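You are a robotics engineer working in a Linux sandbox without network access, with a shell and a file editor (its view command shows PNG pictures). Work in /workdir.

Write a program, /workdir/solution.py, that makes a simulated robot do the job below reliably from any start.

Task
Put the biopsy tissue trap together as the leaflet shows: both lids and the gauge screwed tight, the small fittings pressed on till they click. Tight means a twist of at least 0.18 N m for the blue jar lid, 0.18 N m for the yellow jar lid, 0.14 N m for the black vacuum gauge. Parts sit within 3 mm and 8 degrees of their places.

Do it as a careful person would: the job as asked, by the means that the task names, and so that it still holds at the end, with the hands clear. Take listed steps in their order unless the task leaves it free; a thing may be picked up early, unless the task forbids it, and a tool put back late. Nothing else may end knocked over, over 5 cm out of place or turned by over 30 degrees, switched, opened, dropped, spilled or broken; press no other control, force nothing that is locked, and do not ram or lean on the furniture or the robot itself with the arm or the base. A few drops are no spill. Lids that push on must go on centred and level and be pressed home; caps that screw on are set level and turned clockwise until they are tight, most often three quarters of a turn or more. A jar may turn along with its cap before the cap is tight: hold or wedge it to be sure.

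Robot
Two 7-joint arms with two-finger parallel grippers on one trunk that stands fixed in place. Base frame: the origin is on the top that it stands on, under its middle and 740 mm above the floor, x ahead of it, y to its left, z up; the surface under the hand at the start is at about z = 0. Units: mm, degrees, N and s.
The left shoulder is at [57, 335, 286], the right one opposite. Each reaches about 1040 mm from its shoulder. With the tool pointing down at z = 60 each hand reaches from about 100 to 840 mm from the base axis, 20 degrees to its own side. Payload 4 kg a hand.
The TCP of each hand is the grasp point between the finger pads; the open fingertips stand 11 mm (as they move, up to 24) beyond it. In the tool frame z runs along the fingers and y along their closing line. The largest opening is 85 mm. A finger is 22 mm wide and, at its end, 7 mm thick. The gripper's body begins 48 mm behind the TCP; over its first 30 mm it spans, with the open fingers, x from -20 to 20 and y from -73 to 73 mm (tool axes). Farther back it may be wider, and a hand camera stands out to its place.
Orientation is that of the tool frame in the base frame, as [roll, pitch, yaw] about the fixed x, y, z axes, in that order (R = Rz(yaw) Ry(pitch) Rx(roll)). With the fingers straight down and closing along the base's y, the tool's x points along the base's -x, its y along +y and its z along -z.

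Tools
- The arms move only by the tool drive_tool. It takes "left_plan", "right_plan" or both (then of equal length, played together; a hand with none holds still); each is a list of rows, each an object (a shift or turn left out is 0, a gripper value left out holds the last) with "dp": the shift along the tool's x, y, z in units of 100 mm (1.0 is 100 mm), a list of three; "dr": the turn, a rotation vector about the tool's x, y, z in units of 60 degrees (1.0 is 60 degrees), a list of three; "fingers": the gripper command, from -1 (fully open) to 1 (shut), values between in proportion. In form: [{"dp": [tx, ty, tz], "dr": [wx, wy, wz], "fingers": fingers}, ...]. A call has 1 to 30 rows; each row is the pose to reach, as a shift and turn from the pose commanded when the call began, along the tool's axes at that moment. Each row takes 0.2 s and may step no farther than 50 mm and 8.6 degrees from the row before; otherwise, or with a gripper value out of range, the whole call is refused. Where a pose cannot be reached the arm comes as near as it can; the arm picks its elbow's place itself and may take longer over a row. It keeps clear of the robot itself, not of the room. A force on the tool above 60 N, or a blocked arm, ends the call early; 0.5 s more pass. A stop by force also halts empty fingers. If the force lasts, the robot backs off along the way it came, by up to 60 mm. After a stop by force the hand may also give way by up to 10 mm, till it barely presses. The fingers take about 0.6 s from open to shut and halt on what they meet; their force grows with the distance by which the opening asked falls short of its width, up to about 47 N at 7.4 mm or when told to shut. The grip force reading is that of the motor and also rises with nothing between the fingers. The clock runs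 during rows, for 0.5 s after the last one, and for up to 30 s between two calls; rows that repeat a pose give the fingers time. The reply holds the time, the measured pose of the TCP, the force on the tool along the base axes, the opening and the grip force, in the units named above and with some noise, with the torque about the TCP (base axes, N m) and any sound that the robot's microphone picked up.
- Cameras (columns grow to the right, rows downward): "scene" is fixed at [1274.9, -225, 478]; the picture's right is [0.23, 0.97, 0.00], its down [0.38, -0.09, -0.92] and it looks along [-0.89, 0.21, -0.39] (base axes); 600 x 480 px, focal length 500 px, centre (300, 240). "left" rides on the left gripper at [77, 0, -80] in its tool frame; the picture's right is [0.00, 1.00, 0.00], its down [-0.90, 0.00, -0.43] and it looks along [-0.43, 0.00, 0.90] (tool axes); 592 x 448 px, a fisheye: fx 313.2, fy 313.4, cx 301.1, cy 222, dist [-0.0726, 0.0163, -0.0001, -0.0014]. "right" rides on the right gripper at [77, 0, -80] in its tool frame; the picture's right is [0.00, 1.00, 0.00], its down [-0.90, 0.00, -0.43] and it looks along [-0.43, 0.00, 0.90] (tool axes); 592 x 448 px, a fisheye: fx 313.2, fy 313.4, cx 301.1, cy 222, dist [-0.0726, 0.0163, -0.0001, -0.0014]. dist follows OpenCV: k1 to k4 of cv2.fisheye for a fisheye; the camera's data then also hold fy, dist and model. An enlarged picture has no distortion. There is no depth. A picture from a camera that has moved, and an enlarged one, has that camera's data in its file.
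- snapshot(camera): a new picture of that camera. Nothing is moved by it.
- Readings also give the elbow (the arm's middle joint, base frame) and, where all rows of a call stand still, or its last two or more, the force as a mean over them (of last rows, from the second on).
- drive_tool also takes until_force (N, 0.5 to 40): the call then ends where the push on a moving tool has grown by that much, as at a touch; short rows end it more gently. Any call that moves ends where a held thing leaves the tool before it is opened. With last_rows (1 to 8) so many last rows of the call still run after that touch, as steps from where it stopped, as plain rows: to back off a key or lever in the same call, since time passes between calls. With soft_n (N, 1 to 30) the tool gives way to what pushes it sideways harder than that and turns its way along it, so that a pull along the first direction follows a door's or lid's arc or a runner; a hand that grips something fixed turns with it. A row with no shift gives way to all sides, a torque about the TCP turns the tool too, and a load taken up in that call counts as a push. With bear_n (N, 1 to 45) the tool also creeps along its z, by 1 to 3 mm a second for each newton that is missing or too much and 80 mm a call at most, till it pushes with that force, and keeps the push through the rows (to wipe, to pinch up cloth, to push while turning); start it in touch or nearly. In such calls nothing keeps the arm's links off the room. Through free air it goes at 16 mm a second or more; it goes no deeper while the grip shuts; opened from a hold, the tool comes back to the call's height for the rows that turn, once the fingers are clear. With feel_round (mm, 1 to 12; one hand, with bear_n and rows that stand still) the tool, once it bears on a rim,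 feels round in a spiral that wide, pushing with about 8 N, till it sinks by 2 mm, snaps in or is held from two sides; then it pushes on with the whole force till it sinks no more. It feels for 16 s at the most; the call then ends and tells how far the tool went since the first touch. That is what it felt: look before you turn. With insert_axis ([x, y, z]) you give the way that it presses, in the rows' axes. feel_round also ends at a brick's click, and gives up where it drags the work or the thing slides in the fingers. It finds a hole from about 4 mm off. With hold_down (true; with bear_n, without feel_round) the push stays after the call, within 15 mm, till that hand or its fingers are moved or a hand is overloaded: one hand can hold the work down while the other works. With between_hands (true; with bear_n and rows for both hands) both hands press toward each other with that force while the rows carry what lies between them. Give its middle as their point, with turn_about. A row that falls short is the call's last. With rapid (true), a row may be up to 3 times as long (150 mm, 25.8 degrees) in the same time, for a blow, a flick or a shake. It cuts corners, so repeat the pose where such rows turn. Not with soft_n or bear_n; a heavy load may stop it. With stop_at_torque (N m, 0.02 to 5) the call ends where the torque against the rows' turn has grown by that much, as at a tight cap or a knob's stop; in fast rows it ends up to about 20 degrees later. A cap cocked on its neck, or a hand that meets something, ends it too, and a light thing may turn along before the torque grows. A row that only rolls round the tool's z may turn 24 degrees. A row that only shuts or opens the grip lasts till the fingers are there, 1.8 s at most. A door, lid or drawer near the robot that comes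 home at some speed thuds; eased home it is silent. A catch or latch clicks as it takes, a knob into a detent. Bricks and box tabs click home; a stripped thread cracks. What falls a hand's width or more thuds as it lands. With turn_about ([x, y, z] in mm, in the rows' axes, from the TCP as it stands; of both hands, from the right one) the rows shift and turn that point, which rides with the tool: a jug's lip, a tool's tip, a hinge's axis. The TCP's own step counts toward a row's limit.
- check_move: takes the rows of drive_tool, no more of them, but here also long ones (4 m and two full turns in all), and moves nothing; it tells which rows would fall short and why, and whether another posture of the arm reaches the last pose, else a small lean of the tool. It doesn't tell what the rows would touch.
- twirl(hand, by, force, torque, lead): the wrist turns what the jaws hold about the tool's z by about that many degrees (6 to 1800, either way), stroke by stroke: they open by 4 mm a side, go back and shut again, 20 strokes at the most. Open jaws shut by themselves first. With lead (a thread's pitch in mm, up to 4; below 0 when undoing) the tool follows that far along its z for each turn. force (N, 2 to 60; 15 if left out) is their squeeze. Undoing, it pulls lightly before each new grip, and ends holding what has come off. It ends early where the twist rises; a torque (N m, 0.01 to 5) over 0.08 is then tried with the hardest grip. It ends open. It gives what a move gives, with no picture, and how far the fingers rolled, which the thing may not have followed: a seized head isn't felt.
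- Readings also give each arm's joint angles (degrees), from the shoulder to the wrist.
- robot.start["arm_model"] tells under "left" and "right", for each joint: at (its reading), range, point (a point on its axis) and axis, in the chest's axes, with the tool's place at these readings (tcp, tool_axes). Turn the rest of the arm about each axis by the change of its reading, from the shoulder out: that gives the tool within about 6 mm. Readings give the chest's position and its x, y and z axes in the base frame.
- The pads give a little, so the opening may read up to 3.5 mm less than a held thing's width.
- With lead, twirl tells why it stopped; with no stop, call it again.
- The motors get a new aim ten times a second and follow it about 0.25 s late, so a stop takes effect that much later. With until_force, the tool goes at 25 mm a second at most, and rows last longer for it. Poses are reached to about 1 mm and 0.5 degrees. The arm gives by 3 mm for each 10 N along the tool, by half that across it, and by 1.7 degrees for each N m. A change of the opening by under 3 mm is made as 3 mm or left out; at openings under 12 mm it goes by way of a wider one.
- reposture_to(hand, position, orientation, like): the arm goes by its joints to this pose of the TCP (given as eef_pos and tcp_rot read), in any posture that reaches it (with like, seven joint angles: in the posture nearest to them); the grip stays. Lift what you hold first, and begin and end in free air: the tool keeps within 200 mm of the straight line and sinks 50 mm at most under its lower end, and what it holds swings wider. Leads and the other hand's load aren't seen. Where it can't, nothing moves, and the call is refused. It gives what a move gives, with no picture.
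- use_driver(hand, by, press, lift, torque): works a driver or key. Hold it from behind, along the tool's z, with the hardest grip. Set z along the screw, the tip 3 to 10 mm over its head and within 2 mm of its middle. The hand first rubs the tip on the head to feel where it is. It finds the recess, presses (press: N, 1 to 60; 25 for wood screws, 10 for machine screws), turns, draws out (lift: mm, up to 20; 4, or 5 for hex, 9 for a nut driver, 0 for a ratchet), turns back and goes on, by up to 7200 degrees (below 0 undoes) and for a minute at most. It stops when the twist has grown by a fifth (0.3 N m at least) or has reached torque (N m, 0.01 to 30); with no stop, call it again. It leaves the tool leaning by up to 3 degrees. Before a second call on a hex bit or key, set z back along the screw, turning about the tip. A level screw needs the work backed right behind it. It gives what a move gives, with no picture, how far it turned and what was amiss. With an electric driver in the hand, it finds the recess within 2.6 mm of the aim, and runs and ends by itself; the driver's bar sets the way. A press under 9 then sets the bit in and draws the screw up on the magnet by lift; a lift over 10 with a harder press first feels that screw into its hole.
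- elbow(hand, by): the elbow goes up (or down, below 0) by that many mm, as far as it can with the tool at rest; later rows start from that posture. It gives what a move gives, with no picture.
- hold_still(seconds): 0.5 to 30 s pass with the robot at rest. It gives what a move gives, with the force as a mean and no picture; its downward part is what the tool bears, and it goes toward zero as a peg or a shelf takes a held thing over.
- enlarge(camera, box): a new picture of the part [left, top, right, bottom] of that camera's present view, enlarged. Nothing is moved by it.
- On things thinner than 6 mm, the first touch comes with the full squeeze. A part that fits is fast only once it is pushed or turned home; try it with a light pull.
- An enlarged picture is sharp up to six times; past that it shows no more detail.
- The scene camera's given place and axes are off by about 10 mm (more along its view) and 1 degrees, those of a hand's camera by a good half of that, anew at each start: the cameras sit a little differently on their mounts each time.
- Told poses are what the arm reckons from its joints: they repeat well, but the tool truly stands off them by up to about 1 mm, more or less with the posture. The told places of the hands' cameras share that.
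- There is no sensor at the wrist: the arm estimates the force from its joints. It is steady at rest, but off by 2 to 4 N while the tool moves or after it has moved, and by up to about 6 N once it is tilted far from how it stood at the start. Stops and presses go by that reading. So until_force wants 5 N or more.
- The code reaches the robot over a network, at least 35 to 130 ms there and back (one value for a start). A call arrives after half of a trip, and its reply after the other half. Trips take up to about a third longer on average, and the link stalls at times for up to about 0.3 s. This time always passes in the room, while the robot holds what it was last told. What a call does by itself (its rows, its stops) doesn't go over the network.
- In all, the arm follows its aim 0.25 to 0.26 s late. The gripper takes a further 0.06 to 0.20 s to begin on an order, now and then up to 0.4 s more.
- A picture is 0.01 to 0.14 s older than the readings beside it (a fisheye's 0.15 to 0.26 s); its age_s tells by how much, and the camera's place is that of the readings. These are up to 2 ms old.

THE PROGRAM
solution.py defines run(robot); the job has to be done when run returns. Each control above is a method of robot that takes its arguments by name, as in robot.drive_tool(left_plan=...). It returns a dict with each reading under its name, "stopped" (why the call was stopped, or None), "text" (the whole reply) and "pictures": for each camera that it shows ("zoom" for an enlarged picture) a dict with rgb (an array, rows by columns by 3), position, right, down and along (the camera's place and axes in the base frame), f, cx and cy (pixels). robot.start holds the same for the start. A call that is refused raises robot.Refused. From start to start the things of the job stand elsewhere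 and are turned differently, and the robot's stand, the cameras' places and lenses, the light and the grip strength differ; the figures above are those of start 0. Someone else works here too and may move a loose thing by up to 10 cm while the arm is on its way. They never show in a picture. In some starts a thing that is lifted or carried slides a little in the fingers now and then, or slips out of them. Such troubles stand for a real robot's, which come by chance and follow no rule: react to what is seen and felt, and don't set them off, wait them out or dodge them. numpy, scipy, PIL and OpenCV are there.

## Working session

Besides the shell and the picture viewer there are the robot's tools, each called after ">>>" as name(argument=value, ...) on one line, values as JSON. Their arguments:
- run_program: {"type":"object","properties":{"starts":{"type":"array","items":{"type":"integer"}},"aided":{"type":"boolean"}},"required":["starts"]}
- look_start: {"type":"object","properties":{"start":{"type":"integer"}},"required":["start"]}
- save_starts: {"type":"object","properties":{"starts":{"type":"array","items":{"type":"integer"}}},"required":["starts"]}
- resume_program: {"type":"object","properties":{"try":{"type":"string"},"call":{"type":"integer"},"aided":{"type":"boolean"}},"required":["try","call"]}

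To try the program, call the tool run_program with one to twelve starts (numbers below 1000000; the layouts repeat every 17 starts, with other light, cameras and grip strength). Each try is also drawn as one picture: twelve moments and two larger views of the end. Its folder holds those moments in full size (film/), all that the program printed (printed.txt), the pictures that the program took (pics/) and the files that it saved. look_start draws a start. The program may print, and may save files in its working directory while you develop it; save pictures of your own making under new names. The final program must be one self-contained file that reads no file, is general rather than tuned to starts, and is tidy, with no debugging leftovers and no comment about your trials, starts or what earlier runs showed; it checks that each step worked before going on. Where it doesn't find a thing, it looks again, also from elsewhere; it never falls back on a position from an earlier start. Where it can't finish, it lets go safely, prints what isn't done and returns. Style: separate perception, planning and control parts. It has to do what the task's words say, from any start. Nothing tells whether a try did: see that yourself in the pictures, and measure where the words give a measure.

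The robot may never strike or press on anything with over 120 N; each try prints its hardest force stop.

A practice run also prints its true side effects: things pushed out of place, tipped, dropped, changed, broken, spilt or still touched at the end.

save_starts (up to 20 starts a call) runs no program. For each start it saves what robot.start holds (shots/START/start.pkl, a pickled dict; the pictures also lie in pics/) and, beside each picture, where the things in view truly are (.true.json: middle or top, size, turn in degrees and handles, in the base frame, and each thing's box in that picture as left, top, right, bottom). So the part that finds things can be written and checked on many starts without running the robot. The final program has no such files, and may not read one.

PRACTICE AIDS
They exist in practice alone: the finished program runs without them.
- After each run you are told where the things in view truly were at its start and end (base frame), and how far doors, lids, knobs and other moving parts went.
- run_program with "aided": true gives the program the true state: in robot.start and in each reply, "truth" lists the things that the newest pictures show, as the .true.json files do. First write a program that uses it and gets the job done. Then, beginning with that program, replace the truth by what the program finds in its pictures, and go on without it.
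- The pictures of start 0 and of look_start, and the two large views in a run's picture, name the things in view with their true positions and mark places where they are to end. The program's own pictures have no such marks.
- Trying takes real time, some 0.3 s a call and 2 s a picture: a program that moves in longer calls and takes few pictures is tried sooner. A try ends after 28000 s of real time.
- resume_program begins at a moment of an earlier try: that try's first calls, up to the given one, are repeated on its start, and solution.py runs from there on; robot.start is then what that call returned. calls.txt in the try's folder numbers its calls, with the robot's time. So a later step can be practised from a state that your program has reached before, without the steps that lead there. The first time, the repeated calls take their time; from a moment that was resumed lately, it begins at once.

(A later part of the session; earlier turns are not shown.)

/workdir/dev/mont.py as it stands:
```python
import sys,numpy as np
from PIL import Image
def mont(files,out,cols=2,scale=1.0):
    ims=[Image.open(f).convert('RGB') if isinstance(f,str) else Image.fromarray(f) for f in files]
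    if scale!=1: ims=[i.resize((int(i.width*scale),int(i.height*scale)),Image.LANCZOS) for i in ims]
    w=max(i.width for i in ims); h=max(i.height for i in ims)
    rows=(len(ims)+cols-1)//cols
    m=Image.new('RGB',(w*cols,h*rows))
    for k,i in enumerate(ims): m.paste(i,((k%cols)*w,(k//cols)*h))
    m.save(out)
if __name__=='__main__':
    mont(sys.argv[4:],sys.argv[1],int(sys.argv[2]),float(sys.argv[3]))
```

```bash
cd /workdir && cat src/d_planning.py
```

```text
# ======================================================================================
# Planning
# ======================================================================================

UPPER_ARM, FOREARM, HAND = 420.8, 314.3, 309.5
CAMERA_AT = np.array([77.0, 0.0, -80.0])
LEFT, RIGHT = 1, -1
OPEN = 85.0
HIGH = 380.0     # a height at which the hands are well above everything on the table
SIDEWAYS = 62.0  # the lean from which on a hand counts as coming from the side
CAP_PLAY = 12.0  # how much wider than a cap the fingers open between two strokes
SAG = 50.0       # how far the elbow may sink below its planned place
WINDING = 30.0   # the length of a stroke beside the hand that holds the jar


def shoulder(side):
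    return SHOULDER * [1, side, 1]


def tool_pose(point, yaw, pitch=0.0, roll=0.0):
    """The tool pointing down with its camera toward `yaw`; a positive pitch lifts the camera."""
    return Pose(turn(z=yaw) @ np.diag([1.0, -1, -1]) @ turn(y=pitch) @ turn(x=roll), point)


def station(side, x, y):
    """The pose from which a hand's camera looks down on a place; y counts toward its own side."""
    axes = tool_pose((0, 0, 0), 0, 10)
    return axes.shifted(np.array([x, side * y, 470.0]) - axes @ CAMERA_AT)


def parked(side):
    """Where a hand waits while the other one is at work."""
    return station(side, 420, 400)


def yaw_and_lean(pose):
    """Splits the tool's orientation into a yaw and a following lean about a level axis."""
    axis = np.cross(UP, -pose.axis)
    lean = unit(axis) * np.degrees(np.arctan2(norm(axis), -pose.axis[2]))
    return bearing((turn(*-lean) @ pose.R)[:, 0]), lean


def fingertips(opening):
    """How far the fingertips stand beyond the TCP."""
    return np.sqrt(57.15 ** 2 - (opening / 2 - 5.5) ** 2) - 32.9


def finger_blocks(opening):
    half, tip = opening / 2, fingertips(opening)
    return [block for side in (-1, 1) for block in (
        Block((-12, 12), (side * (half - 0.5), side * (half + 15)), (tip - 38, tip + 1)),
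        Block((-20, 20), (side * half, side * (half + 33)), (tip - 60, tip - 37)))]


@lru_cache
def hand_spheres(opening):
    """Spheres (x, y, z, radius) in the tool's frame that make up the hand, and its fingers."""
    half, tip = opening / 2, fingertips(opening)
    fingers = [(9, half + 2, tip - 2, 2), (9, half + 5, tip - 2, 2),
               (3, half + 3.5, tip - 3.5, 3.5), (7.5, half + 4.5, tip - 7, 4),
               (9.5, half + 4, tip - 15, 2), (9.5, half + 4, tip - 27, 2)]
    fingers += [(4.5, half + 7, tip - back, 7.2) for back in (13, 22, 31)]
    links = [(6, half + 10, tip - 42, 9), (6, half + 25, tip - 51, 9), (12, half + 4, tip - 48, 8),
             (12, half / 2 + 7, -62, 9), (0, max(half + 28, 46), -56, 13), (0, 56, -76, 17),
             (0, 22, -82, 26)]
    body = [(0, 0, -112, 42), (0, 0, -145, 46), (0, 0, -185, 47), (0, 0, -225, 47),
            (0, 0, -265, 48), (0, 0, -HAND, 55), (82, 0, -92, 22), (55, 0, -110, 15),
            (-47, 0, -83, 18), (-47, 0, -104, 18), (62, 26, -146, 29), (62, -26, -146, 29)]
    mirrors = lattice([-1, 1], [-1, 1], [1], [1])[:, None]
    return (np.vstack([np.unique((links * mirrors).reshape(-1, 4), axis=0), body]),
            (fingers * mirrors).reshape(-1, 4))


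def posture(side, pose):
    """The joint angles that reach a pose with the elbow up, and the elbow's place.

    The wrist is bent down for a hand that comes from above, and up for one that comes sideways.
    """
    reach = pose.p - HAND * pose.axis - shoulder(side)
    cosine = (reach @ reach - UPPER_ARM ** 2 - FOREARM ** 2) / (2 * UPPER_ARM * FOREARM)
    bend = np.arccos(np.clip(cosine, -1, 1))
    lift = (np.arctan2(norm(reach[:2]), reach[2])
            - np.arctan2(FOREARM * np.sin(bend), UPPER_ARM + FOREARM * np.cos(bend)))
    swing, (lift, bend) = turn(z=bearing(reach)), np.degrees([lift, bend])
    wrist = (swing @ turn(y=lift + bend)).T @ pose.R @ np.diag([-1.0, -1, 1])
    way = -1 if pose.tilt < 180 - SIDEWAYS else 1
    joints = [-side * bearing(reach), lift, 0.0, bend, side * bearing(way * wrist[:, 2]),
              way * np.degrees(np.arccos(np.clip(wrist[2, 2], -1, 1))),
              side * bearing(way * wrist[2] * [-1, 1, 1])]
    return np.array(joints), shoulder(side) + UPPER_ARM * (swing @ turn(y=lift))[:, 2]


def arm_spheres(side, pose, opening):
    """Spheres in the base frame that make up a whole arm; those of the fingers come last."""
    elbow, wrist = posture(side, pose)[1] - SAG * UP, pose.p - HAND * pose.axis
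    links = np.r_[np.linspace(shoulder(side), elbow, 10)[3:], np.linspace(elbow, wrist, 6)[1:-1]]
    hand = np.vstack(hand_spheres(opening))
    return np.r_[np.c_[links, np.full(len(links), 50.0)], np.c_[pose @ hand[:, :3], hand[:, 3]]]


def strain(side, pose):
    """Zero for a comfortable pose, more near the joints' ends, infinite beyond reach."""
    joints = posture(side, pose)[0]
    swing, (bend, twist, flex, roll) = joints[0], np.abs(joints[3:])
    excess = np.array([(swing - 35) / 60, (55 - bend) / 35, (bend - 125) / 17, (twist - 80) / 60,
                       (35 - flex) / 23, (flex - 100) / 13, (roll - 100) / 45])
    return np.inf if excess.max() > 1 else 6 * np.sum(np.maximum(excess, 0) ** 2)


@dataclass
class Option:
    """A pose that one hand could take, with its opening and what speaks against it."""

    side: int
    pose: Pose
    opening: float
    cost: float = 0.0
    then: Pose = None   # the pose that the part at hand is to be left in
    width: float = 0.0  # of what the fingers shut on


class Planner:
    """Chooses poses and routes that keep a hand, and what it holds, off the known things."""

    ROOMY = 22.0

    def __init__(self, scene, without=(), load=None, hold=None):
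        """`load` has the points of a held part; `hold` is the option that the other hand keeps."""
        self.scene, self.tree = scene, cKDTree(scene.points(without), balanced_tree=False)
        self.load = np.zeros((0, 3)) if load is None else load[::max(1, len(load) // 70)]
        self.other_arm = {side: arm_spheres(-side, parked(-side), OPEN) + [0, 0, 0, 15]
                          for side in (LEFT, RIGHT)}
        if hold:
            self.other_arm[-hold.side] = arm_spheres(hold.side, hold.pose, hold.width)

    def clearance(self, side, poses, opening, grazing=False):
        """Per pose, the smallest gap; when `grazing`, the fingers may come near the table."""
        spheres = np.array([np.r_[arm_spheres(side, pose, opening),
                                  np.pad(pose @ self.load, ((0, 0), (0, 1)))] for pose in poses])
        centres, radii = spheres[..., :3], spheres[0, :, 3]
        gaps = np.empty(centres.shape[:2])
        for group in (radii < 10, radii >= 10):
            gaps[:, group] = self.tree.query(
                centres[:, group], distance_upper_bound=radii[group].max() + self.ROOMY)[0]
        other = self.other_arm[side]
        apart = cdist(centres.reshape(-1, 3), other[:, :3]) - other[:, 3]
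        gaps = np.minimum(gaps, apart.min(1).reshape(gaps.shape))
        counted = slice(-len(hand_spheres(opening)[1]) - len(self.load) if grazing else None)
        gaps[:, counted] = np.minimum(gaps[:, counted], centres[:, counted, 2] - TRAY_FLOOR)
        return np.minimum((gaps - radii).min(1), self.ROOMY)

    def choose(self, options, least=2.5, approach=(), accept=lambda option: True):
        """The best option that is in reach and clear, as are its poses `approach` farther back."""
        ranked = [(option.cost + strain(option.side, option.pose), option) for option in options]
        best, best_cost = None, np.inf
        for cost, option in sorted(ranked, key=lambda entry: entry[0]):
            if cost + 45 / self.ROOMY >= best_cost:
                break
            poses = [option.pose] + [backed(option.pose, way) for way in approach]
            gap = self.clearance(option.side, poses, option.opening, grazing=True).min()
            if (gap >= least and cost + 45 / gap < best_cost
                    and strain(option.side, poses[-1]) < np.inf and accept(option)):
                best, best_cost = option, cost + 45 / gap
        return best

    def route(self, side, start, goal, opening):
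        """Poses from start to goal that pass low over whatever is in the way."""
        best = self._over_things(side, arc(side, start, goal), opening)
        if best[0] < 0.7:
            inner = min(start.p, goal.p, key=lambda point: norm(point[:2]))
            hub = inner + 130 * heading(np.clip(bearing(inner), -45, 45))
            stops = [start, Pose(start.R, hub), Pose(goal.R, hub), goal]
            path = [pose for a, b in zip(stops, stops[1:]) for pose in arc(side, a, b)]
            best = max(best, self._over_things(side, path, opening), key=lambda entry: entry[0])
        return best[1]

    def _over_things(self, side, path, opening):
        """Lifts a path where needed; gives the share of the wanted gap that it keeps, and it."""
        way = progress(path, 1.0)
        first, last = np.maximum(self.clearance(side, [path[0], path[-1]], opening), 4) - 0.5
        wanted = np.minimum(np.minimum(first + 0.3 * way, last + 0.3 * (way[-1] - way)),
                            self.ROOMY - 0.5)
        lifts = np.zeros(len(path))
        for k, pose in enumerate(path[1:-1], 1):
            widest = -np.inf
            for lift in np.arange(0, 400 - pose.p[2], 12):
                if lift and posture(side, pose.raised(lift))[0][3] < 15:
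                    break
                gap = self.clearance(side, [pose.raised(lift)], opening)[0]
                if gap > widest + 1 or gap >= wanted[k]:
                    widest, lifts[k] = gap, lift
                if gap >= wanted[k]:
                    break
        heights = np.array([pose.p[2] for pose in path]) + lifts
        slope = np.maximum(np.abs(way - way[:, None]) - 30, 0)
        heights = (heights - 0.9 * slope).max(1)
        lifted = [pose.raised(height - pose.p[2]) for pose, height in zip(path, heights)]
        kept = (self.clearance(side, lifted, opening) / wanted).min()
        return kept, [lifted[0]] + lifted + [lifted[-1], path[-1]]

    def viewpoint(self, side, point, yaw, opening, distance=190.0, slant=6.0, spread_by=180):
        """A pose, with about that yaw, from which the hand's camera looks at a point."""
        options = []
        for twist, farther, off, pitch in lattice(np.arange(-spread_by, spread_by + 1, 20),
                                                  [0, 50, 120], [slant, slant + 17], [0, -15, 15]):
            axes = tool_pose((0, 0, 0), yaw + twist, pitch)
            aim = CAMERA_AT + (distance + farther) * turn(y=-off)[:, 2]
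            cost = abs(twist) / 25 + farther / 25 + (off - slant) / 8 + abs(pitch) / 6
            options.append(Option(side, axes.shifted(point - axes @ aim), opening, cost))
        screens = self.scene.screens() + [(block, Pose()) for block in TRUNK_SCREENS]
        probes = point + lattice([-12, 12], [-12, 12], [0])

        def in_sight(option):
            eye = option.pose @ CAMERA_AT
            return not any(solid.blocks(pose.inverse @ probes, pose.inverse @ eye).any()
                           for solid, pose in screens)

        best = self.choose(options, 12, accept=in_sight)
        return best and best.pose

    def free_places(self, near, room=42.0):
        """Places on the table or a tray with room around them, the nearest first.

        Those by the table's edge, from where a part might roll off, come late.
        """
        inland = Plan.depth(self.scene.table)
        places = Plan.cells.reshape(*Plan.size, 2)[::6, ::6][inland[::6, ::6] > room + 20]
        places = np.c_[places, [self.scene.floor(place) for place in places]]
        places = places[self.tree.query(places + 8 * UP)[0] > room]
        places = places[Plan.at(self.scene.open_cells(), places)]
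        risk = np.maximum(140 - Plan.at(inland, places), 0) * (places[:, 2] == 0)
        return places[np.argsort(norm(places - near) + 4 * risk)]


def progress(path, lever):
    """How far along a path each of its poses lies; a degree of turn counts as `lever` mm."""
    return np.cumsum([norm(b.p - a.p) + lever * norm(turn_of(a.R.T @ b.R))
                      for a, b in zip(path[:1] + path, path)])


def legs(path):
    """Cuts a path into legs within which the elbow cannot sink far."""
    numbered = zip(progress(path, 8.0) // 480, path)
    return [[pose for _, pose in leg] for _, leg in groupby(numbered, key=lambda entry: entry[0])]


def backed(pose, way):
    """The pose that the tool comes from: back along its axis and, if it leans, higher."""
    return pose.shifted(way * unit(UP - pose.axis))


def arc(side, start, goal):
    """Poses from start to goal on a curve about the shoulder, never across the wrist's end."""
    def polar(pose):
        radial = pose.p - shoulder(side)
        yaw, lean = yaw_and_lean(pose)
        swing = bearing(radial)
        return np.r_[swing, norm(radial[:2]), pose.p[2], wrap(yaw - swing), lean]

    first, last = polar(start), polar(goal)
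    change = np.abs(last - first)
    count = int(np.ceil(max(norm(goal.p - start.p) / 25, (change[3] + norm(change[4:])) / 12, 1)))
    poses = []
    for swing, radius, height, twist, *lean in np.linspace(first, last, count + 1):
        point = shoulder(side) * [1, 1, 0] + radius * heading(swing) + height * UP
        poses.append(tool_pose(point, swing + twist).turned(turn(*lean), point))
    return poses


def gripping(point, axes, width, overhang):
    """The tool, turned as `axes`, with its fingertips `overhang` beyond a point between them."""
    return Pose(axes.R, point + (overhang - fingertips(width)) * axes.axis)


def above(pose, openings, point, normal):
    """The pose, moved along a plane's normal just so far that the fingertips clear the plane."""
    corners = pose @ np.vstack([lattice([-11, 11], [-half - 7, half + 7], [fingertips(2 * half)])
                                for half in np.divide(openings, 2)])
    return pose.shifted(max(0.0, 1.6 - ((corners - point) @ normal).min()) * normal)


def openings(width):
    """Openings with which to come at something, each with its cost."""
    return [(min(width + 20, OPEN), 0.0), (width + 13, 1.5), (width + 8, 5.0)]


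def grips(tool, width, cost, then=None):
    """The options of either hand to take something in that pose."""
    return [Option(side, tool, opening, cost + extra, then, width)
            for side in (LEFT, RIGHT) for opening, extra in openings(width)]


def upright_grips(part, pose):
    """Ways to take a standing part from above."""
    if part.round:
        for yaw, pitch in lattice(np.arange(0, 360, 10), [0, -10, 10, -20, 20]):
            axes = tool_pose(pose.p, yaw, pitch)
            tool = gripping(pose @ (0, 0, part.tips + 5), axes, part.width, 5)
            yield from grips(above(tool, [part.width], pose.p, UP), part.width, abs(pitch) / 1.5)
        return
    leans = [0, -10, 10, -20, 20, -30, 30]
    for flip, along, pitch, roll in lattice([-90, 90], [0, -14, 14], leans, leans):
        axes = tool_pose(pose.p, flip, pitch, roll)
        tool = gripping(np.array([0, along, part.waist]), axes, part.width, part.waist - part.tips)
        yield from grips(pose @ tool, part.width, abs(along) / 3 + np.hypot(pitch, roll) / 3)


def righting_grips(part, pose, floor):
    """Ways to take a toppled part and turn it as near upright as one move can.

    The hand slants toward the part's top, so that it slants the other way afterwards.
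    """
    angle = pose.tilt - min(rest.tilt for rest in part.rests if pose.tilt - rest.tilt < 105)
    for toward in range(0, 360, 20) if abs(pose.axis[2]) > 0.98 else [bearing(pose.axis)]:
        righted = pose.turned(turn(*angle * heading(toward - 90)), pose.p)
        for slant, flipped, along in lattice(np.arange(max(angle - 58, 0), 59, 3), [0, 1], [0, 4]):
            axes = tool_pose(pose.p, toward + 180 * flipped, slant if flipped else -slant)
            tool = gripping(pose @ (0, 0, part.waist + along), axes, part.width, 7)
            tool = above(tool, [part.width], floor * UP, UP)
            if righted.tilt < 20:
                tool = above(tool, [part.width], pose.p, pose.axis)
            yield from grips(tool, part.width, max(slant, angle - slant) / 8 + along / 2, righted)


def freeing_grips(part, pose, floor):
    """Ways to lift a toppled part out of a tight spot as it lies: across it, or by its ends."""
    toward, length = bearing(pose.axis), part.shape.height
    across = [(flip, pitch, roll, pose @ (0, 0, part.waist + along), part.width, abs(along) / 2)
              for flip, pitch, roll, along in lattice(
                  [0, 180], np.arange(-24, 37, 12), [0, -7, 7, -14, 14], [0, 4, -5, -10])]
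    by_ends = [(flip, pitch, 0, pose @ (0, 0, length / 2) + aside * heading(toward + 90), length,
                4 + abs(aside) / 2)
               for flip, pitch, aside in lattice([-90, 90], np.arange(-24, 37, 12), [0, -5, 5])]
    if length > 50 or abs(pose.axis[2]) > 0.2:
        by_ends = []
    for flip, pitch, roll, point, width, cost in across + by_ends:
        tool = gripping(point, tool_pose(point, toward + flip, pitch, roll), width, 7)
        for option in grips(tool, width, cost + abs(pitch) / 6 + abs(roll) / 2, pose):
            option.pose = above(tool, [width, option.opening], floor * UP, UP)
            if option.pose.p[2] - tool.p[2] < 5:
                yield option


def hover_height(part, pose, tool):
    """How far the tool has to back off for its fingertips to be well above a part."""
    lowest = min((tool @ (side, 0, fingertips(part.width)))[2] for side in (-11, 11))
    rise = (pose @ part.shape.points)[:, 2].max() + 14 - lowest
    return max(rise / unit(UP - tool.axis)[2], 25.0)


def coaxial(part):
    """The names of the things right under a part on the trap, which the fingers come close to."""
    stacked = [name for name, other in PARTS.items() if other.seat[:2] == part.seat[:2]]
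    return ["stand", *stacked, *part.carriers]


def plan_pick(scene, part, hand_costs):
    """How to take a loose part so that it can then be mounted, or else be put down better."""
    pose = scene.loose[part.name]
    floor, planner = scene.floor(pose @ part.core), Planner(scene, [part.name])
    if pose.tilt < 20:
        kinds = [list(upright_grips(part, pose))]
    else:
        kinds = [list(righting_grips(part, pose, floor)), list(freeing_grips(part, pose, floor))]

    def useful(option):
        held = option.pose.inverse @ pose
        if option.then is None:
            return plan_seat(scene, part, option.side, held) is not None
        return plan_put_down(scene, part, option.side, held, option.then) is not None

    def clean(option):
        closing = np.linspace(option.width, option.opening, 4)[:-1]
        return all(planner.clearance(option.side, [option.pose], step, grazing=True)[0] > 0
                   for step in closing) and useful(option)

    for options in kinds:
        for option in options:
            option.cost += hand_costs[option.side]
    for least, accept in ((3.0, clean), (0.2, clean), (0.2, useful)):
        for options in kinds:
            best = planner.choose(options, least, approach=(12, 28, 50), accept=accept)
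            if best:
                return best
    raise Trouble(f"there is no way to take the {part.name}")


def plan_put_down(scene, part, side, held, rest):
    """How to set a held part down, tilted as `rest` is, in a free place not far from there."""
    def next_grip(pose):
        axes = tool_pose(pose.p, bearing(pose.axis), -40 * (pose.tilt > 20))
        return gripping(pose @ part.core, axes, part.width, 0)

    def handy(option):
        tool = next_grip(option.then)
        return option.then.tilt < 20 or (strain(side, tool) < 3 and planner.clearance(
            side, [tool], option.opening, grazing=True)[0] > 8)

    planner, tried = Planner(scene, [part.name]), []
    opening = min(np.ptp((held @ part.shape.points)[:, 1]) + 16, OPEN)
    near = 0.7 * rest.p + 0.3 * (shoulder(side) + 430 * heading(-15 * side))
    for place in planner.free_places(near):
        if len(tried) < 30 and all(norm(place - other) > 70 for other in tried):
            tried.append(place)
            poses = [set_down(part, pose, place) for pose in spun(rest, place, range(0, 360, 20))]
            options = [Option(side, pose @ held.inverse, opening, 0.0, pose)
                       for pose in poses]
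            options = [option for option in options if strain(side, option.pose) < 4]
            best = planner.choose(options, approach=(20, 50), accept=handy)
            if best:
                return best
    return None


def plan_seat(scene, part, side, held):
    """How to hold a part where it is let go of on the trap; None if there is no way."""
    poses = [scene.stand @ Pose(turn(z=spin), (*part.seat[:2], part.lowest))
             for spin in (range(0, 360, 10) if part.round else (90, 270))]
    options = [Option(side, pose @ held.inverse, opening, cost, pose)
               for pose in poses for opening, cost in openings(part.width)]
    return Planner(scene, coaxial(part)).choose(options, approach=(20, 45))


def plan_lookout(scene, part, held, option):
    """A pose a little short of an option, from which the camera sees past the held part."""
    load, lift = held @ part.shape.points, part.entry - part.lowest
    planner = Planner(scene, load=load)
    mouth = option.then.raised(lift) @ part.shape.points[part.shape.points[:, 2] < 1.5][::5]
    in_the_way = np.vstack([load, hand_spheres(part.width)[1][:, :3]])
    best = []
    for rise, back, aside in lattice([28, 42, 60, 85], [0, 15, 30, 45, 60], [0, -25, 25]):
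        shift = option.pose.R @ [-back, aside, 0] * [1, 1, 0]
        tool = option.pose.raised(lift + rise).shifted(shift)
        rays = unit(tool.inverse @ mouth - CAMERA_AT)
        hidden = (norm(np.cross((in_the_way - CAMERA_AT)[:, None], rays)).min(0) < 3).mean()
        tight = max(10 - planner.clearance(option.side, [tool], part.width)[0], 0)
        best.append((rise + back + 1.5 * abs(aside) + 150 * hidden + 40 * tight, tool))
    return min(best, key=lambda entry: entry[0])[1]


def plan_stroke(scene, part, side):
    """The yaw at which a hand best starts to turn a cap, and how far it can turn it at once."""
    point = scene.stand @ part.seat + (part.tips + fingertips(part.width) - 4) * UP
    yaws = bearing(point - shoulder(side)) + np.arange(135, -136, -5)
    poses = [tool_pose(point, yaw) for yaw in yaws]
    gaps = Planner(scene, coaxial(part)).clearance(side, poses, part.width + CAP_PLAY, grazing=True)
    free = (gaps > 3.5) & np.isfinite([strain(side, pose) for pose in poses])
    edges = np.flatnonzero(np.diff(np.r_[False, free, False])).reshape(-1, 2)
    first, after = max(edges, key=lambda run: run[1] - run[0], default=(0, 1))
    return yaws[first], yaws[first] - yaws[after - 1]


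def windings(part, hold):
    """Ways for the free hand to start a stroke on a lid: over the other's fingers, leaning away."""
    axis = hold.then.p * [1, 1, 0]
    for twist, pitch in lattice([0, -8, 8], [-20, -25, -32, 30, 35]):
        yaw = bearing(hold.pose.axis) + 180 * (pitch > 0) + WINDING / 2 + twist
        tool = gripping(axis + (part.seat[2] + 13) * UP, tool_pose(axis, yaw, pitch), part.width, 5)
        yield Option(-hold.side, tool, part.width + CAP_PLAY, abs(pitch) / 15 + abs(twist) / 2)


def plan_winding(scene, part, hold):
    """Where the free hand starts a stroke on a lid whose jar is held; None if there is no way."""
    planner = Planner(scene, coaxial(part), hold=hold)

    def can_turn(option):
        poses = [option.pose.turned(turn(z=-WINDING * share), hold.then.p) for share in (0.5, 1)]
        return (strain(option.side, poses[-1]) < np.inf
                and planner.clearance(option.side, poses, option.opening).min() >= 5)

    best = planner.choose(windings(part, hold), 5, approach=(20, 45), accept=can_turn)
    return best and best.pose


def way_down(hold):
    """The poses through which a hand comes down to the side of a jar."""
    hover = backed(hold.pose, 70)
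    return [hover.raised(rise) for rise in np.linspace(HIGH - hover.p[2], 0, 8)]


def plan_hold(scene, part, tried):
    """How a hand can hold the jar under a lid from the side, unlike the holds `tried`, or None."""
    lid, width = scene.stand @ scene.mounted[part.name], PARTS[part.carriers[0]].width
    planner, options = Planner(scene), []
    for side, yaw, pitch, height in lattice([LEFT, RIGHT], np.arange(0, 360, 5), [70, 65],
                                            np.arange(35, part.seat[2] - 18, 6.5)):
        point = np.r_[lid.p[:2], height]
        tool = gripping(point, tool_pose(point, yaw, pitch), width, 4)
        fresh = all(other.side != side or other.pose.axis @ tool.axis < 0.92 for other in tried)
        if fresh and strain(side, tool) < np.inf:
            hold = Option(int(side), tool, OPEN, then=lid, width=width)
            turner = min(way.cost + strain(way.side, way.pose) for way in windings(part, hold))
            options += [replace(hold, opening=opening, cost=cost + height / 10 + turner)
                        for opening, cost in openings(part.width)[:2]]

    def workable(hold):
        return (planner.clearance(hold.side, way_down(hold), hold.opening).min() > 12
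                and all(strain(hold.side, pose) < np.inf for pose in way_down(hold))
                and plan_winding(scene, part, hold))

    return planner.choose(options, 4, approach=(20, 45), accept=workable)


def plan_push(scene, part, side, top, yaw):
    """The pose, with about that yaw, in which the shut fingertips touch the top of a fitting."""
    options = [Option(side, tool_pose(top + fingertips(0) * UP, yaw + twist), 0, abs(twist) / 60)
               for twist in range(-180, 180, 10)]
    best = Planner(scene, coaxial(part)).choose(options, approach=(20, 45))
    if best is None:
        raise Trouble(f"there is no room to press the {part.name}")
    return best.pose


def set_down(part, pose, place):
    """The part, turned as in that pose, resting with its core over a place."""
    lowest = (pose @ part.shape.points)[:, 2].min()
    return pose.shifted(place - np.r_[(pose @ part.core)[:2], lowest])
```

```bash
cd /workdir && cat src/z_debug.py src/z_exp.py dev/lg.sh; ls runs/037_start67 | head -50; ls runs/037_start67 | grep held
```

```text
# ---- development only ----
import pickle, time, os, functools
np.set_printoptions(precision=1, suppress=True, linewidth=200)
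RESUME = None
LOG = open("log.txt", "w", buffering=1)
STATE = dict(calls=0, job=None, truth={}, shots=0)
def say(*a, loud=False):
    j = STATE["job"]; line = f"[{STATE['calls']} {j.link.readings.get('clock', 0):.0f}] " + " ".join(str(x) for x in a)
    LOG.write(line + "\n")
    if loud: print(line)
def flat(x):
    if isinstance(x, Pose): return ("Pose", x.R, x.p)
    if isinstance(x, dict): return {k: flat(v) for k, v in x.items()}
    if isinstance(x, list): return [flat(v) for v in x]
    return x
def unflat(x):
    if isinstance(x, tuple) and len(x) == 3 and isinstance(x[0], str) and x[0] == "Pose": return Pose(x[1], x[2])
    if isinstance(x, dict): return {k: unflat(v) for k, v in x.items()}
    if isinstance(x, list): return [unflat(v) for v in x]
    return x
def hook(owner, name):
    def deco(f):
        old = getattr(owner, name) if not isinstance(owner, dict) else owner[name]
        new = functools.wraps(old)(lambda *a, **k: f(old, *a, **k))
        owner.__setitem__(name, new) if isinstance(owner, dict) else setattr(owner, name, new)
    return deco
def true_of(name):
    c = [t for n, t in STATE["truth"].items() if all(w in n for w in name.split()) and not (name == "float" and "cage" in n)]
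    return c[0] if c else None
def versus(part, pose):
    t = true_of(part.name)
    return f"err {pose @ (0, 0, part.shape.height / 2) - t['centre']} tilt {pose.tilt:.1f}/{t['tilt']}" if t and pose else ""
def shot(tag, pic, items):
    im = np.ascontiguousarray(pic.rgb[..., ::-1]).copy()
    for (shape, pose), col in zip(items, [(255, 0, 255), (0, 255, 255), (0, 0, 255), (255, 255, 0)]):
        if pose is None: continue
        pts = seen_outline(shape, pose, pic, max(.4, 4 / pic.scale(pose.p)))[0]
        for u in (pic.project(pose @ pts) + .5).astype(int):
            if 0 <= u[0] < im.shape[1] - 1 and 0 <= u[1] < im.shape[0] - 1: im[u[1]:u[1] + 1, u[0]:u[0] + 2] = col
    cv2.imwrite(f"o{STATE['calls']:04d}_{tag.replace(' ', '_')}.jpg", im, [1, 88])
@hook(Link, "call")
def _(old, self, tool, **k):
    STATE["calls"] += 1
    r = old(self, tool, **k)
    for t in r.get("truth") or []:
        o = STATE["truth"].get(t["name"])
        if o and any(w in t["name"] for w in ("leaflet", "stand", "tray")) and "centre" in t and norm(np.subtract(o["centre"], t["centre"])) > 0.8: say("MOVED", t["name"], np.subtract(t["centre"], o["centre"]))
        STATE["truth"][t["name"]] = t
    if tool in ("elbow", "reposture_to"): say("   ", tool, k["hand"], np.array(r[k["hand"] + "_joint angles"]), r[k["hand"] + "_elbow"], r["stopped"] or "")
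    if tool == "drive_tool":
        h = "left" if "left_plan" in k else "right"
        extra = [l[:110] for l in r["text"].split("\n") if not l.startswith(("clock", "left_", "right_", "chest")) and "joints allow" not in l]
        say("   ", h[0], len(k[h + "_plan"]), {a: b for a, b in k.items() if "plan" not in a and a != "insert_axis"} or "", np.array(r[h + "_eef_pos"]), "F", np.array(r[h + "_ft_force"]), "Mz", r[h + "_moment"][2], "op", r[h + "_opening"], "J", np.round(r[h + "_joint angles"][2:]).astype(int), "E", int(r[h + "_elbow"][2]), *extra)
    return r
@hook(Arm, "centre")
def _(old, self, pose, *a):
    n = STATE["calls"]; old(self, pose, *a); say("centre", STATE["calls"] - n, np.round(self.pose.p - pose.p, 2).tolist(), "rot", turn_of(self.pose.R @ pose.R.T))
@hook(Scene, "check_part")
def _(old, self, part, picture, anew):
    before = self.loose[part.name]; ok = old(self, part, picture, anew); pose = self.loose[part.name]
    say("check_part", part.name, ok, f"{match(part.shape, pose, [picture], 1.0)[0]:.2f}", "moved", pose.p - before.p, versus(part, pose))
    shot("look " + part.name, picture, [(part.shape, pose)]); return ok
@hook(Scene, "check_stand")
def _(old, self, pictures, **k):
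    before = self.stand; ok = old(self, pictures, **k)
    views = [p.behind(self.things(["stand", "trays"])) for p in pictures]
    say("check_stand", ok, f"{match(STAND, self.stand, views, 1.0)[0]:.2f}", self.stand.p, f"yaw {bearing(self.stand.R[:, 0]):.1f}", "moved", self.stand.p - before.p); return ok
@hook(Scene, "read_part")
def _(old, self, part, pictures, near=None, *a):
    old(self, part, pictures, near, *a); pose = self.loose.get(part.name)
    say("read_part", part.name, near, pose and pose.p, versus(part, pose), loud=near is not None or pose is None)
@hook(globals(), "find_held")
def _(old, part, tool, held, picture):
    s, pose = old(part, tool, held, picture); new = tool.inverse @ pose
    say("held", part.name, f"{s:.2f}", "foot", new.p, "moved", new.p - held.p, "rot", turn_of(new.R @ held.R.T), versus(part, pose))
    shot("held " + part.name, picture, [(part.shape, pose)]); return s, pose
@hook(Scene, "seat_for")
def _(old, self, part, spin, picture):
    seat = old(self, part, spin, picture); say("seat", part.name, self.stand.inverse @ seat.p - part.seat)
    c = [(PARTS[n].shape, (self.stand @ self.mounted[n]).shifted((seat.p - (self.stand @ self.mounted[n]).p) * [1, 1, 0] * (len(part.carriers) == 1))) for n in part.carriers]
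    shot("seat " + part.name, picture, [(STAND, self.stand)] + c); return seat
@hook(Scene, "find_mounted")
def _(old, self, part, picture):
    s, pose = old(self, part, picture); say("mounted", part.name, f"{s:.2f}", pose and self.stand.inverse @ pose.p - part.seat, versus(part, pose))
    shot("mounted " + part.name, picture, [(part.shape, pose)]); return s, pose
@hook(Job, "insert")
def _(old, self, part, seat, groping):
    ok = old(self, part, seat, groping); a = self.arm; d = (a.pose @ a.held).p - seat.p
    say("insert", part.name, ok, "foot-seat", d, "F", np.array(a.reading("ft_force")), loud=not ok); return ok
@hook(Job, "stroke")
def _(old, self, part, start, angle, push, *a, **k):
    r = old(self, part, start, angle, push, *a, **k); say("stroke", part.name, f"{angle:.0f} at {push}: {r[0]:.0f}", r[1]); return r
def rel(job, part, tag):
    if not STATE["truth"]: return
    job.link.call("snapshot", camera="scene"); l, j = true_of(part.name), true_of((*part.carriers, "stand")[0])
    r = l["yaw"] - j["yaw"]; first = STATE.setdefault("rel" + part.name, r)
    say("REL", part.name, tag, f"rel {wrap(r):.0f} left {wrap(r - first + 360 * part.turns):.0f} jar {j['yaw']:.0f} lid z {l['foot_top_z']} tilt {l['tilt']}", loud=tag == "end" or (tag == "down" and not part.carriers))
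@hook(Job, "screw_down")
def _(old, self, part, *a, **k):
    rel(self, part, "start"); old(self, part, *a, **k); rel(self, part, "down")
@hook(Job, "wind_tight")
def _(old, self, part):
    h = self.hold; say("hold", h.side, f"yaw {bearing(h.pose.axis):.0f}", h.pose.p); old(self, part); rel(self, part, "end")
@hook(Job, "take")
def _(old, self, part, grip):
    y, l = yaw_and_lean(grip.pose); say("take", part.name, self.arm.name, f"yaw {y:.0f} lean {norm(l):.0f} op {grip.opening}", grip.then and f"then {grip.then.tilt:.0f}"); old(self, part, grip)
@hook(Job, "recover")
def _(old, self, trouble):
    say("TROUBLE", trouble); print(f"   at call {STATE['calls']}"); old(self, trouble)
@hook(Job, "complete")
def _(old, self, part):
    if RESUME and part.name in STATE["skip"]: return True
    pickle.dump(flat(dict(scene=vars(self.scene), side=self.arm.side, calls=STATE["calls"], cams={s: vars(a.camera) for s, a in self.arms.items()},
        aims={s: a.aim for s, a in self.arms.items()}, start=STATE["start"])), open(f"state_{list(PARTS).index(part.name):02d}.pkl", "wb"))
    say("=====", part.name, f"real {time.time() - STATE['t0']:.0f}"); return old(self, part)
@hook(Job, "survey")
def _(old, self):
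    if not RESUME: old(self)
    for a in self.arms.values(): say("mount", a.name, a.camera.mount.p, turn_of(a.camera.mount.R), a.camera.gain)
@hook(Job, "take_stations")
def _(old, self):
    if not RESUME: old(self)
def run(robot):
    STATE["t0"] = time.time()
    if RESUME:
        d = unflat(pickle.load(open(RESUME, "rb"))); now = dict(robot.start); STATE["start"] = d["start"]
        class Proxy:
            start = d["start"]
            def __getattr__(self, k): return getattr(robot, k)
        job = Job(Proxy()); vars(job.scene).update(d["scene"]); job.arm = job.arms[d["side"]]; STATE["calls"] = d["calls"]
        job.link.readings.update(robot.hold_still(seconds=0.5)); STATE["calls"] += 1
        for s, a in job.arms.items(): vars(a.camera).update(d["cams"][s]); a.aim = d["aims"][s]
        STATE["skip"] = list(PARTS)[:int(RESUME[-6:-4])]
    else:
        STATE["start"] = {k: v for k, v in robot.start.items()}; job = Job(robot)
    STATE["job"] = job
    if "experiment" in globals(): return experiment(job)
    undone = job.run()
    say("END undone", undone, f"real {time.time() - STATE['t0']:.0f}", loud=True)
RESUME = "/workdir/runs/029_start2/state_07.pkl"
def experiment(job):
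    part = PARTS["yellow lid"]; job.arm = job.arms[LEFT]
    for a in job.arms.values(): a.aim = a.pose
    job.arm.move([job.arm.aim.raised(40)], 15); job.arm.lift_elbow()
    hold = plan_hold(job.scene, part)
    with job.jar_held(PARTS[part.carriers[0]], hold):
        arm, start = job.arm, plan_winding(job.scene, part, hold)
        job.travel(backed(start, 45), 58); arm.feel(start, 10, 5.0)
        for k in range(2):
            arm.move([start]); arm.grip(part, 46)
            for a in range(4, 31, 4):
                arm.follow([start.turned(turn(z=-a), hold.then.p)])
                say("M", a, arm.reading("moment"), job.arms[-arm.side].reading("moment")); rel(job, part, "stroke")
            arm.release(58)
        arm.follow([backed(arm.aim, 45)], 15); job.park()
    print(job.link.sounds)
#!/bin/sh
# lg.sh run from to [width]
awk -F'[][ ]' -v a=$2 -v b=$3 '$2>=a && $2<=b' /workdir/runs/$1/log.txt | sed 's/head pan, tilt: \[[^]]*\]//; s/stopped in row \([0-9]*\) ([a-z ]*): /STOP\1 /; s/the force on the tool changed by as much as was asked[^h]*/felt /' | cut -c1-${4:-190}
calls.txt
film
film.png
log.txt
o0088_look_collecting_jar.jpg
o0091_look_collecting_jar.jpg
o0102_held_collecting_jar.jpg
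o0102_seat_collecting_jar.jpg
o0112_mounted_collecting_jar.jpg
o0116_look_overflow_jar.jpg
o0119_look_overflow_jar.jpg
o0130_held_overflow_jar.jpg
o0130_seat_overflow_jar.jpg
o0138_mounted_overflow_jar.jpg
o0142_look_tissue_basket.jpg
o0145_look_tissue_basket.jpg
o0155_held_tissue_basket.jpg
o0155_seat_tissue_basket.jpg
o0169_mounted_tissue_basket.jpg
o0172_look_float_cage.jpg
o0175_look_float_cage.jpg
o0186_held_float_cage.jpg
o0186_seat_float_cage.jpg
o0195_mounted_float_cage.jpg
o0198_mounted_float_cage.jpg
o0203_mounted_float_cage.jpg
o0209_look_float_cage.jpg
pics
printed.txt
solution.py
state_00.pkl
state_01.pkl
state_02.pkl
state_03.pkl
o0102_held_collecting_jar.jpg
o0130_held_overflow_jar.jpg
o0155_held_tissue_basket.jpg
o0186_held_float_cage.jpg
```

```bash
cd /workdir && python3 dev/mont.py /tmp/a.png 2 1.0 runs/037_start67/o0186_held_float_cage.jpg runs/037_start68/o0634_held_link_pipe.jpg && dev/lg.sh 037_start67 172 196 220; echo; dev/lg.sh 037_start68 620 648 220
```

```text
[172 324] check_part float cage True 0.96 moved [0.5 1.  0.1] err [ 0.1  0.  -0.4] tilt 0.1/0
[173 324] take float cage right yaw 0 lean 0 op 52 None
[174 326]     r 8  [575.5 -90.8 102.3] F [ 0.4 -0.1  0.7] Mz -0.01 op 52.0 J [ 17  76 -14  59 -15] E 575 
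[175 326] check_part float cage True 0.88 moved [-0.6 -0.1  0. ] err [-0.5 -0.1 -0.4] tilt 0.1/0
[176 328]     r 2  [574.2 -90.9 102.4] F [0.3 0.1 0.4] Mz -0.02 op 52.0 J [ 17  77 -14  59 -15] E 575 
[177 330]     r 6 {'until_force': 10} [574.7 -90.9  74.6] F [ 0.8 -0.2  1.6] Mz -0.03 op 52.0 J [ 16  78 -14  55 -14] E 565 
[178 331]     r 2  [574.8 -90.8  75.4] F [ 0.8 -0.2  1.6] Mz -0.02 op 52.0 J [ 16  78 -14  55 -14] E 565 
[178 331] centre 1 [0.3, 0.33, 0.02] rot [-0.1 -0.3  0.2]
[179 332]     r 2  [574.8 -90.8  75.4] F [0.  1.4 0.9] Mz -0.01 op 31.7 J [ 16  78 -14  55 -15] E 565 
[180 333]     r 3  [574.3 -91.3  87.7] F [ 0.3  0.9 -0.8] Mz 0.02 op 31.7 J [ 16  78 -14  57 -15] E 570 
[181 334]     r 3  [574.7 -91.1 100.6] F [-0.6 -0.5 -0.6] Mz 0.03 op 31.7 J [ 16  77 -14  58 -15] E 576 
[182 337]     r 9  [543.6 -55.7 138.8] F [ 0.1 -0.9  0.1] Mz 0.0 op 31.7 J [ 8 77 -6 62 13] E 598 
[183 340]     r 9  [499.2 -11.5 181.3] F [ 0.8 -1.  -1.3] Mz 0.03 op 31.7 J [-6 77  4 66 50] E 619 
[184 343]     r 12  [450.8  24.7 160.5] F [0.9 0.6 0.5] Mz 0.01 op 31.2 J [-18  82  12  62  88] E 617 
[186 343] held float cage 0.65 foot [-15.3  -0.4  72. ] moved [-14.6  -0.4   0.7] rot [  0.1 -10.3  -0. ] err [ 6.7 -6.5 -3.6] tilt 10.2/0
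[186 343] check_stand True 0.79 [479.4  49.1   0.2] yaw 150.0 moved [-0.3 -0.4  0.6]
[186 343] seat float cage [ 0.5 -0.1 -0. ]
[187 345]     r 7  [426.1  45.7 150. ] F [0.4 0.4 1.5] Mz -0.06 op 31.2 J [-23  82   5  60  93] E 607 
[188 346]     r 2  [426.4  45.9 139.2] F [0.3 0.5 0.1] Mz -0.05 op 31.2 J [-23  83   5  59  93] E 602 
[188 346] centre 1 [-0.18, 0.0, 0.42] rot [ 0.3 -0.2  0.1]
[189 348]     r 18 {'until_force': 7} [426.8  46.7 130.7] F [-0.3 -0.9  1.6] Mz -0.05 op 31.2 J [-23  83   5  58  93] E 599  STOP6 felt he commanded pose now l
[190 350]     r 14 {'until_force': 12} [426.8  46.8 130.7] F [0.  0.8 0.8] Mz -0.03 op 31.2 J [-23  83   5  58  93] E 599  STOP4 felt he commanded pose now l
[190 350] insert float cage True foot-seat [ 0.5  1.2 46.9] F [0.  0.8 0.8]
[191 351]     r 2  [426.8  46.6 130.7] F [0.1 0.7 0.3] Mz -0.03 op 52.5 J [-23  83   5  58  93] E 599 
[192 352]     r 3  [427.   46.5 157.6] F [ 1.2  0.2 -0.7] Mz -0.03 op 52.5 J [-23  81   5  61  93] E 609 
[193 355]     r 8  [472.2   5.5 160. ] F [0.5 0.7 1.4] Mz -0.01 op 52.5 J [-18  80  13  63  90] E 614 
[195 355] check_stand True 0.67 [479.5  49.2  -0.6] yaw 150.1 moved [ 0.1  0.1 -0.8]
[195 355] mounted float cage 0.32 [6.  2.3 6.3] err [-16.    9.4 -31.9] tilt 3.1/72
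[196 358]     r 8  [435.9  39.7 176.4] F [ 0.3 -0.4  0.6] Mz -0.01 op 52.5 J [-21  80  14  65  94] E 619 

[620 1179] take link pipe right yaw 16 lean 1 op 32 None
[621 1182]     r 9  [275.9 244.4  83.4] F [ 0.1  0.  -0.2] Mz 0.05 op 31.9 J [ 39  66 -34  68 -33] E 514 
[622 1184]     elbow right [ 73.5  52.8   8.3  65.4  -6.7  62.1 -49.2] [161.2, -9.9, 540.0] 
[623 1184] check_part link pipe True 0.81 moved [-0.1  0.3 -0.1] err [0.5 0.8 0.3] tilt 0.2/0
[624 1186]     r 2  [275.6 244.6  83. ] F [-0.4  0.1  0. ] Mz 0.02 op 31.9 J [  8  65  -7  62 -49] E 539 
[625 1188]     r 6 {'until_force': 10} [275.6 245.2  54.5] F [ 1.1 -0.9  0.7] Mz 0.16 op 31.9 J [  8  66  -7  59 -49] E 526 
[626 1189]     r 2  [275.6 245.3  54.5] F [ 1.  -0.8  0.6] Mz 0.16 op 31.9 J [  8  66  -7  59 -49] E 526 
[626 1189] centre 1 [0.23, 0.4, -0.06] rot [-0.1 -0.1 -0.1]
[627 1190]     r 2  [275.6 245.3  54.5] F [ 1.  -0.7  0.6] Mz 0.16 op 12.0 J [  8  66  -7  59 -49] E 526 
[628 1191]     r 3  [275.5 244.7  66.8] F [-0.2 -0.6 -1.1] Mz -0.01 op 12.0 J [  8  66  -7  60 -49] E 532 
[629 1192]     r 3  [275.5 245.6  79.9] F [-0.5  0.8 -1.5] Mz -0.06 op 12.0 J [  8  65  -7  62 -49] E 536 
[630 1196]     r 13  [349.2 154.8 163.4] F [-0.7 -1.2  0.2] Mz -0.12 op 12.0 J [-3 73  2 65 -3] E 603 
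[631 1198]     r 9  [390.1  77.9 279. ] F [ 0.  -1.5 -0.7] Mz 0.09 op 11.5 J [-12  70   6  79  35] E 645 
[632 1202]     r 14  [415.3  -0.2 199.8] F [-0.6 -1.1  0.4] Mz -0.05 op 11.5 J [-18  88   9  63  73] E 650 
[634 1202] held link pipe 0.54 foot [-15.   -0.3  54.9] moved [-14.2  -0.2   4.7] rot [ -0.  -23.8  -0.4] err [  2.6  -4.4 -15.1] tilt 23.7/2
[634 1202] check_stand True 0.86 [410.5  15.2  -1.1] yaw 123.9 moved [-0.5  0.1 -0.1]
[634 1202] seat link pipe [-0.1  0.3 -0. ]
[635 1206]     r 15  [390.9  -9.5 191.5] F [ 1.2 -1.4  2.2] Mz -0.05 op 11.5 J [-24  97 -15  56 100] E 649 
[636 1208]     r 2  [390.2  -9.1 180.8] F [-0.8 -1.4 -0.1] Mz 0.04 op 11.5 J [-24  98 -15  54 100] E 645 
[637 1209]     r 2  [391.4  -9.4 183.8] F [ 0.4 -1.1 -0.4] Mz -0.1 op 11.5 J [-24  97 -15  55 100] E 646 
[638 1210]     r 2  [390.3  -9.1 180.6] F [ 0.6 -1.7  0.6] Mz 0.14 op 11.5 J [-24  98 -15  54 100] E 645 
[639 1211]     r 2  [391.1  -9.6 184. ] F [ 0.  -1.3  0.4] Mz -0.02 op 11.5 J [-24  97 -15  55 100] E 646 
[640 1212]     r 2  [390.8  -9.2 181.1] F [ 0.1 -2.1 -0.9] Mz 0.03 op 11.5 J [-24  98 -15  54 100] E 645 
[640 1212] centre 5 [0.15, 0.02, -0.01] rot [0.  0.1 0.2]
[641 1214]     r 6 {'until_force': 7} [390.8  -8.4 173.2] F [ 1.6 -1.3  0.5] Mz 0.17 op 11.5 J [-24  98 -15  53 100] E 643  STOP6 felt he commanded pose now l
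[642 1215]     r 3 {'until_force': 12} [391.4  -7.3 172.4] F [-1.5  1.2 10.2] Mz -0.02 op 11.5 J [-24  98 -15  52 100] E 643 
[642 1215] insert link pipe True foot-seat [1.4 1.9 5.2] F [-1.5  1.2 10.2]
[643 1217]     r 2  [391.5  -7.4 172.6] F [ 1.  -0.5 -1.5] Mz 0.17 op 31.9 J [-24  98 -15  52 100] E 643 
[644 1218]     r 3  [390.9  -8.9 194.8] F [ 0.2 -0.3 -0.9] Mz -0.12 op 31.9 J [-25  97 -15  56  99] E 650  heard: thud
[645 1219]     r 2  [391.9  -7.7 200.8] F [ 0.7 -0.2 -0.1] Mz -0.03 op 31.9 J [-24  96 -15  57  98] E 651 
[646 1223]     r 16  [418.2 -51.5 239.4] F [-0.5 -0.6 -0.4] Mz 0.13 op 31.9 J [-21  89  10  68  77] E 667 
[648 1223] check_stand True 0.86 [410.7  15.6  -1.2] yaw 123.9 moved [ 0.2  0.4 -0.1]
[648 1223] mounted link pipe 0.08 [-1.9  0.6 -0.4] err [-25.6 -35.8 108.3] tilt 0.4/146
```

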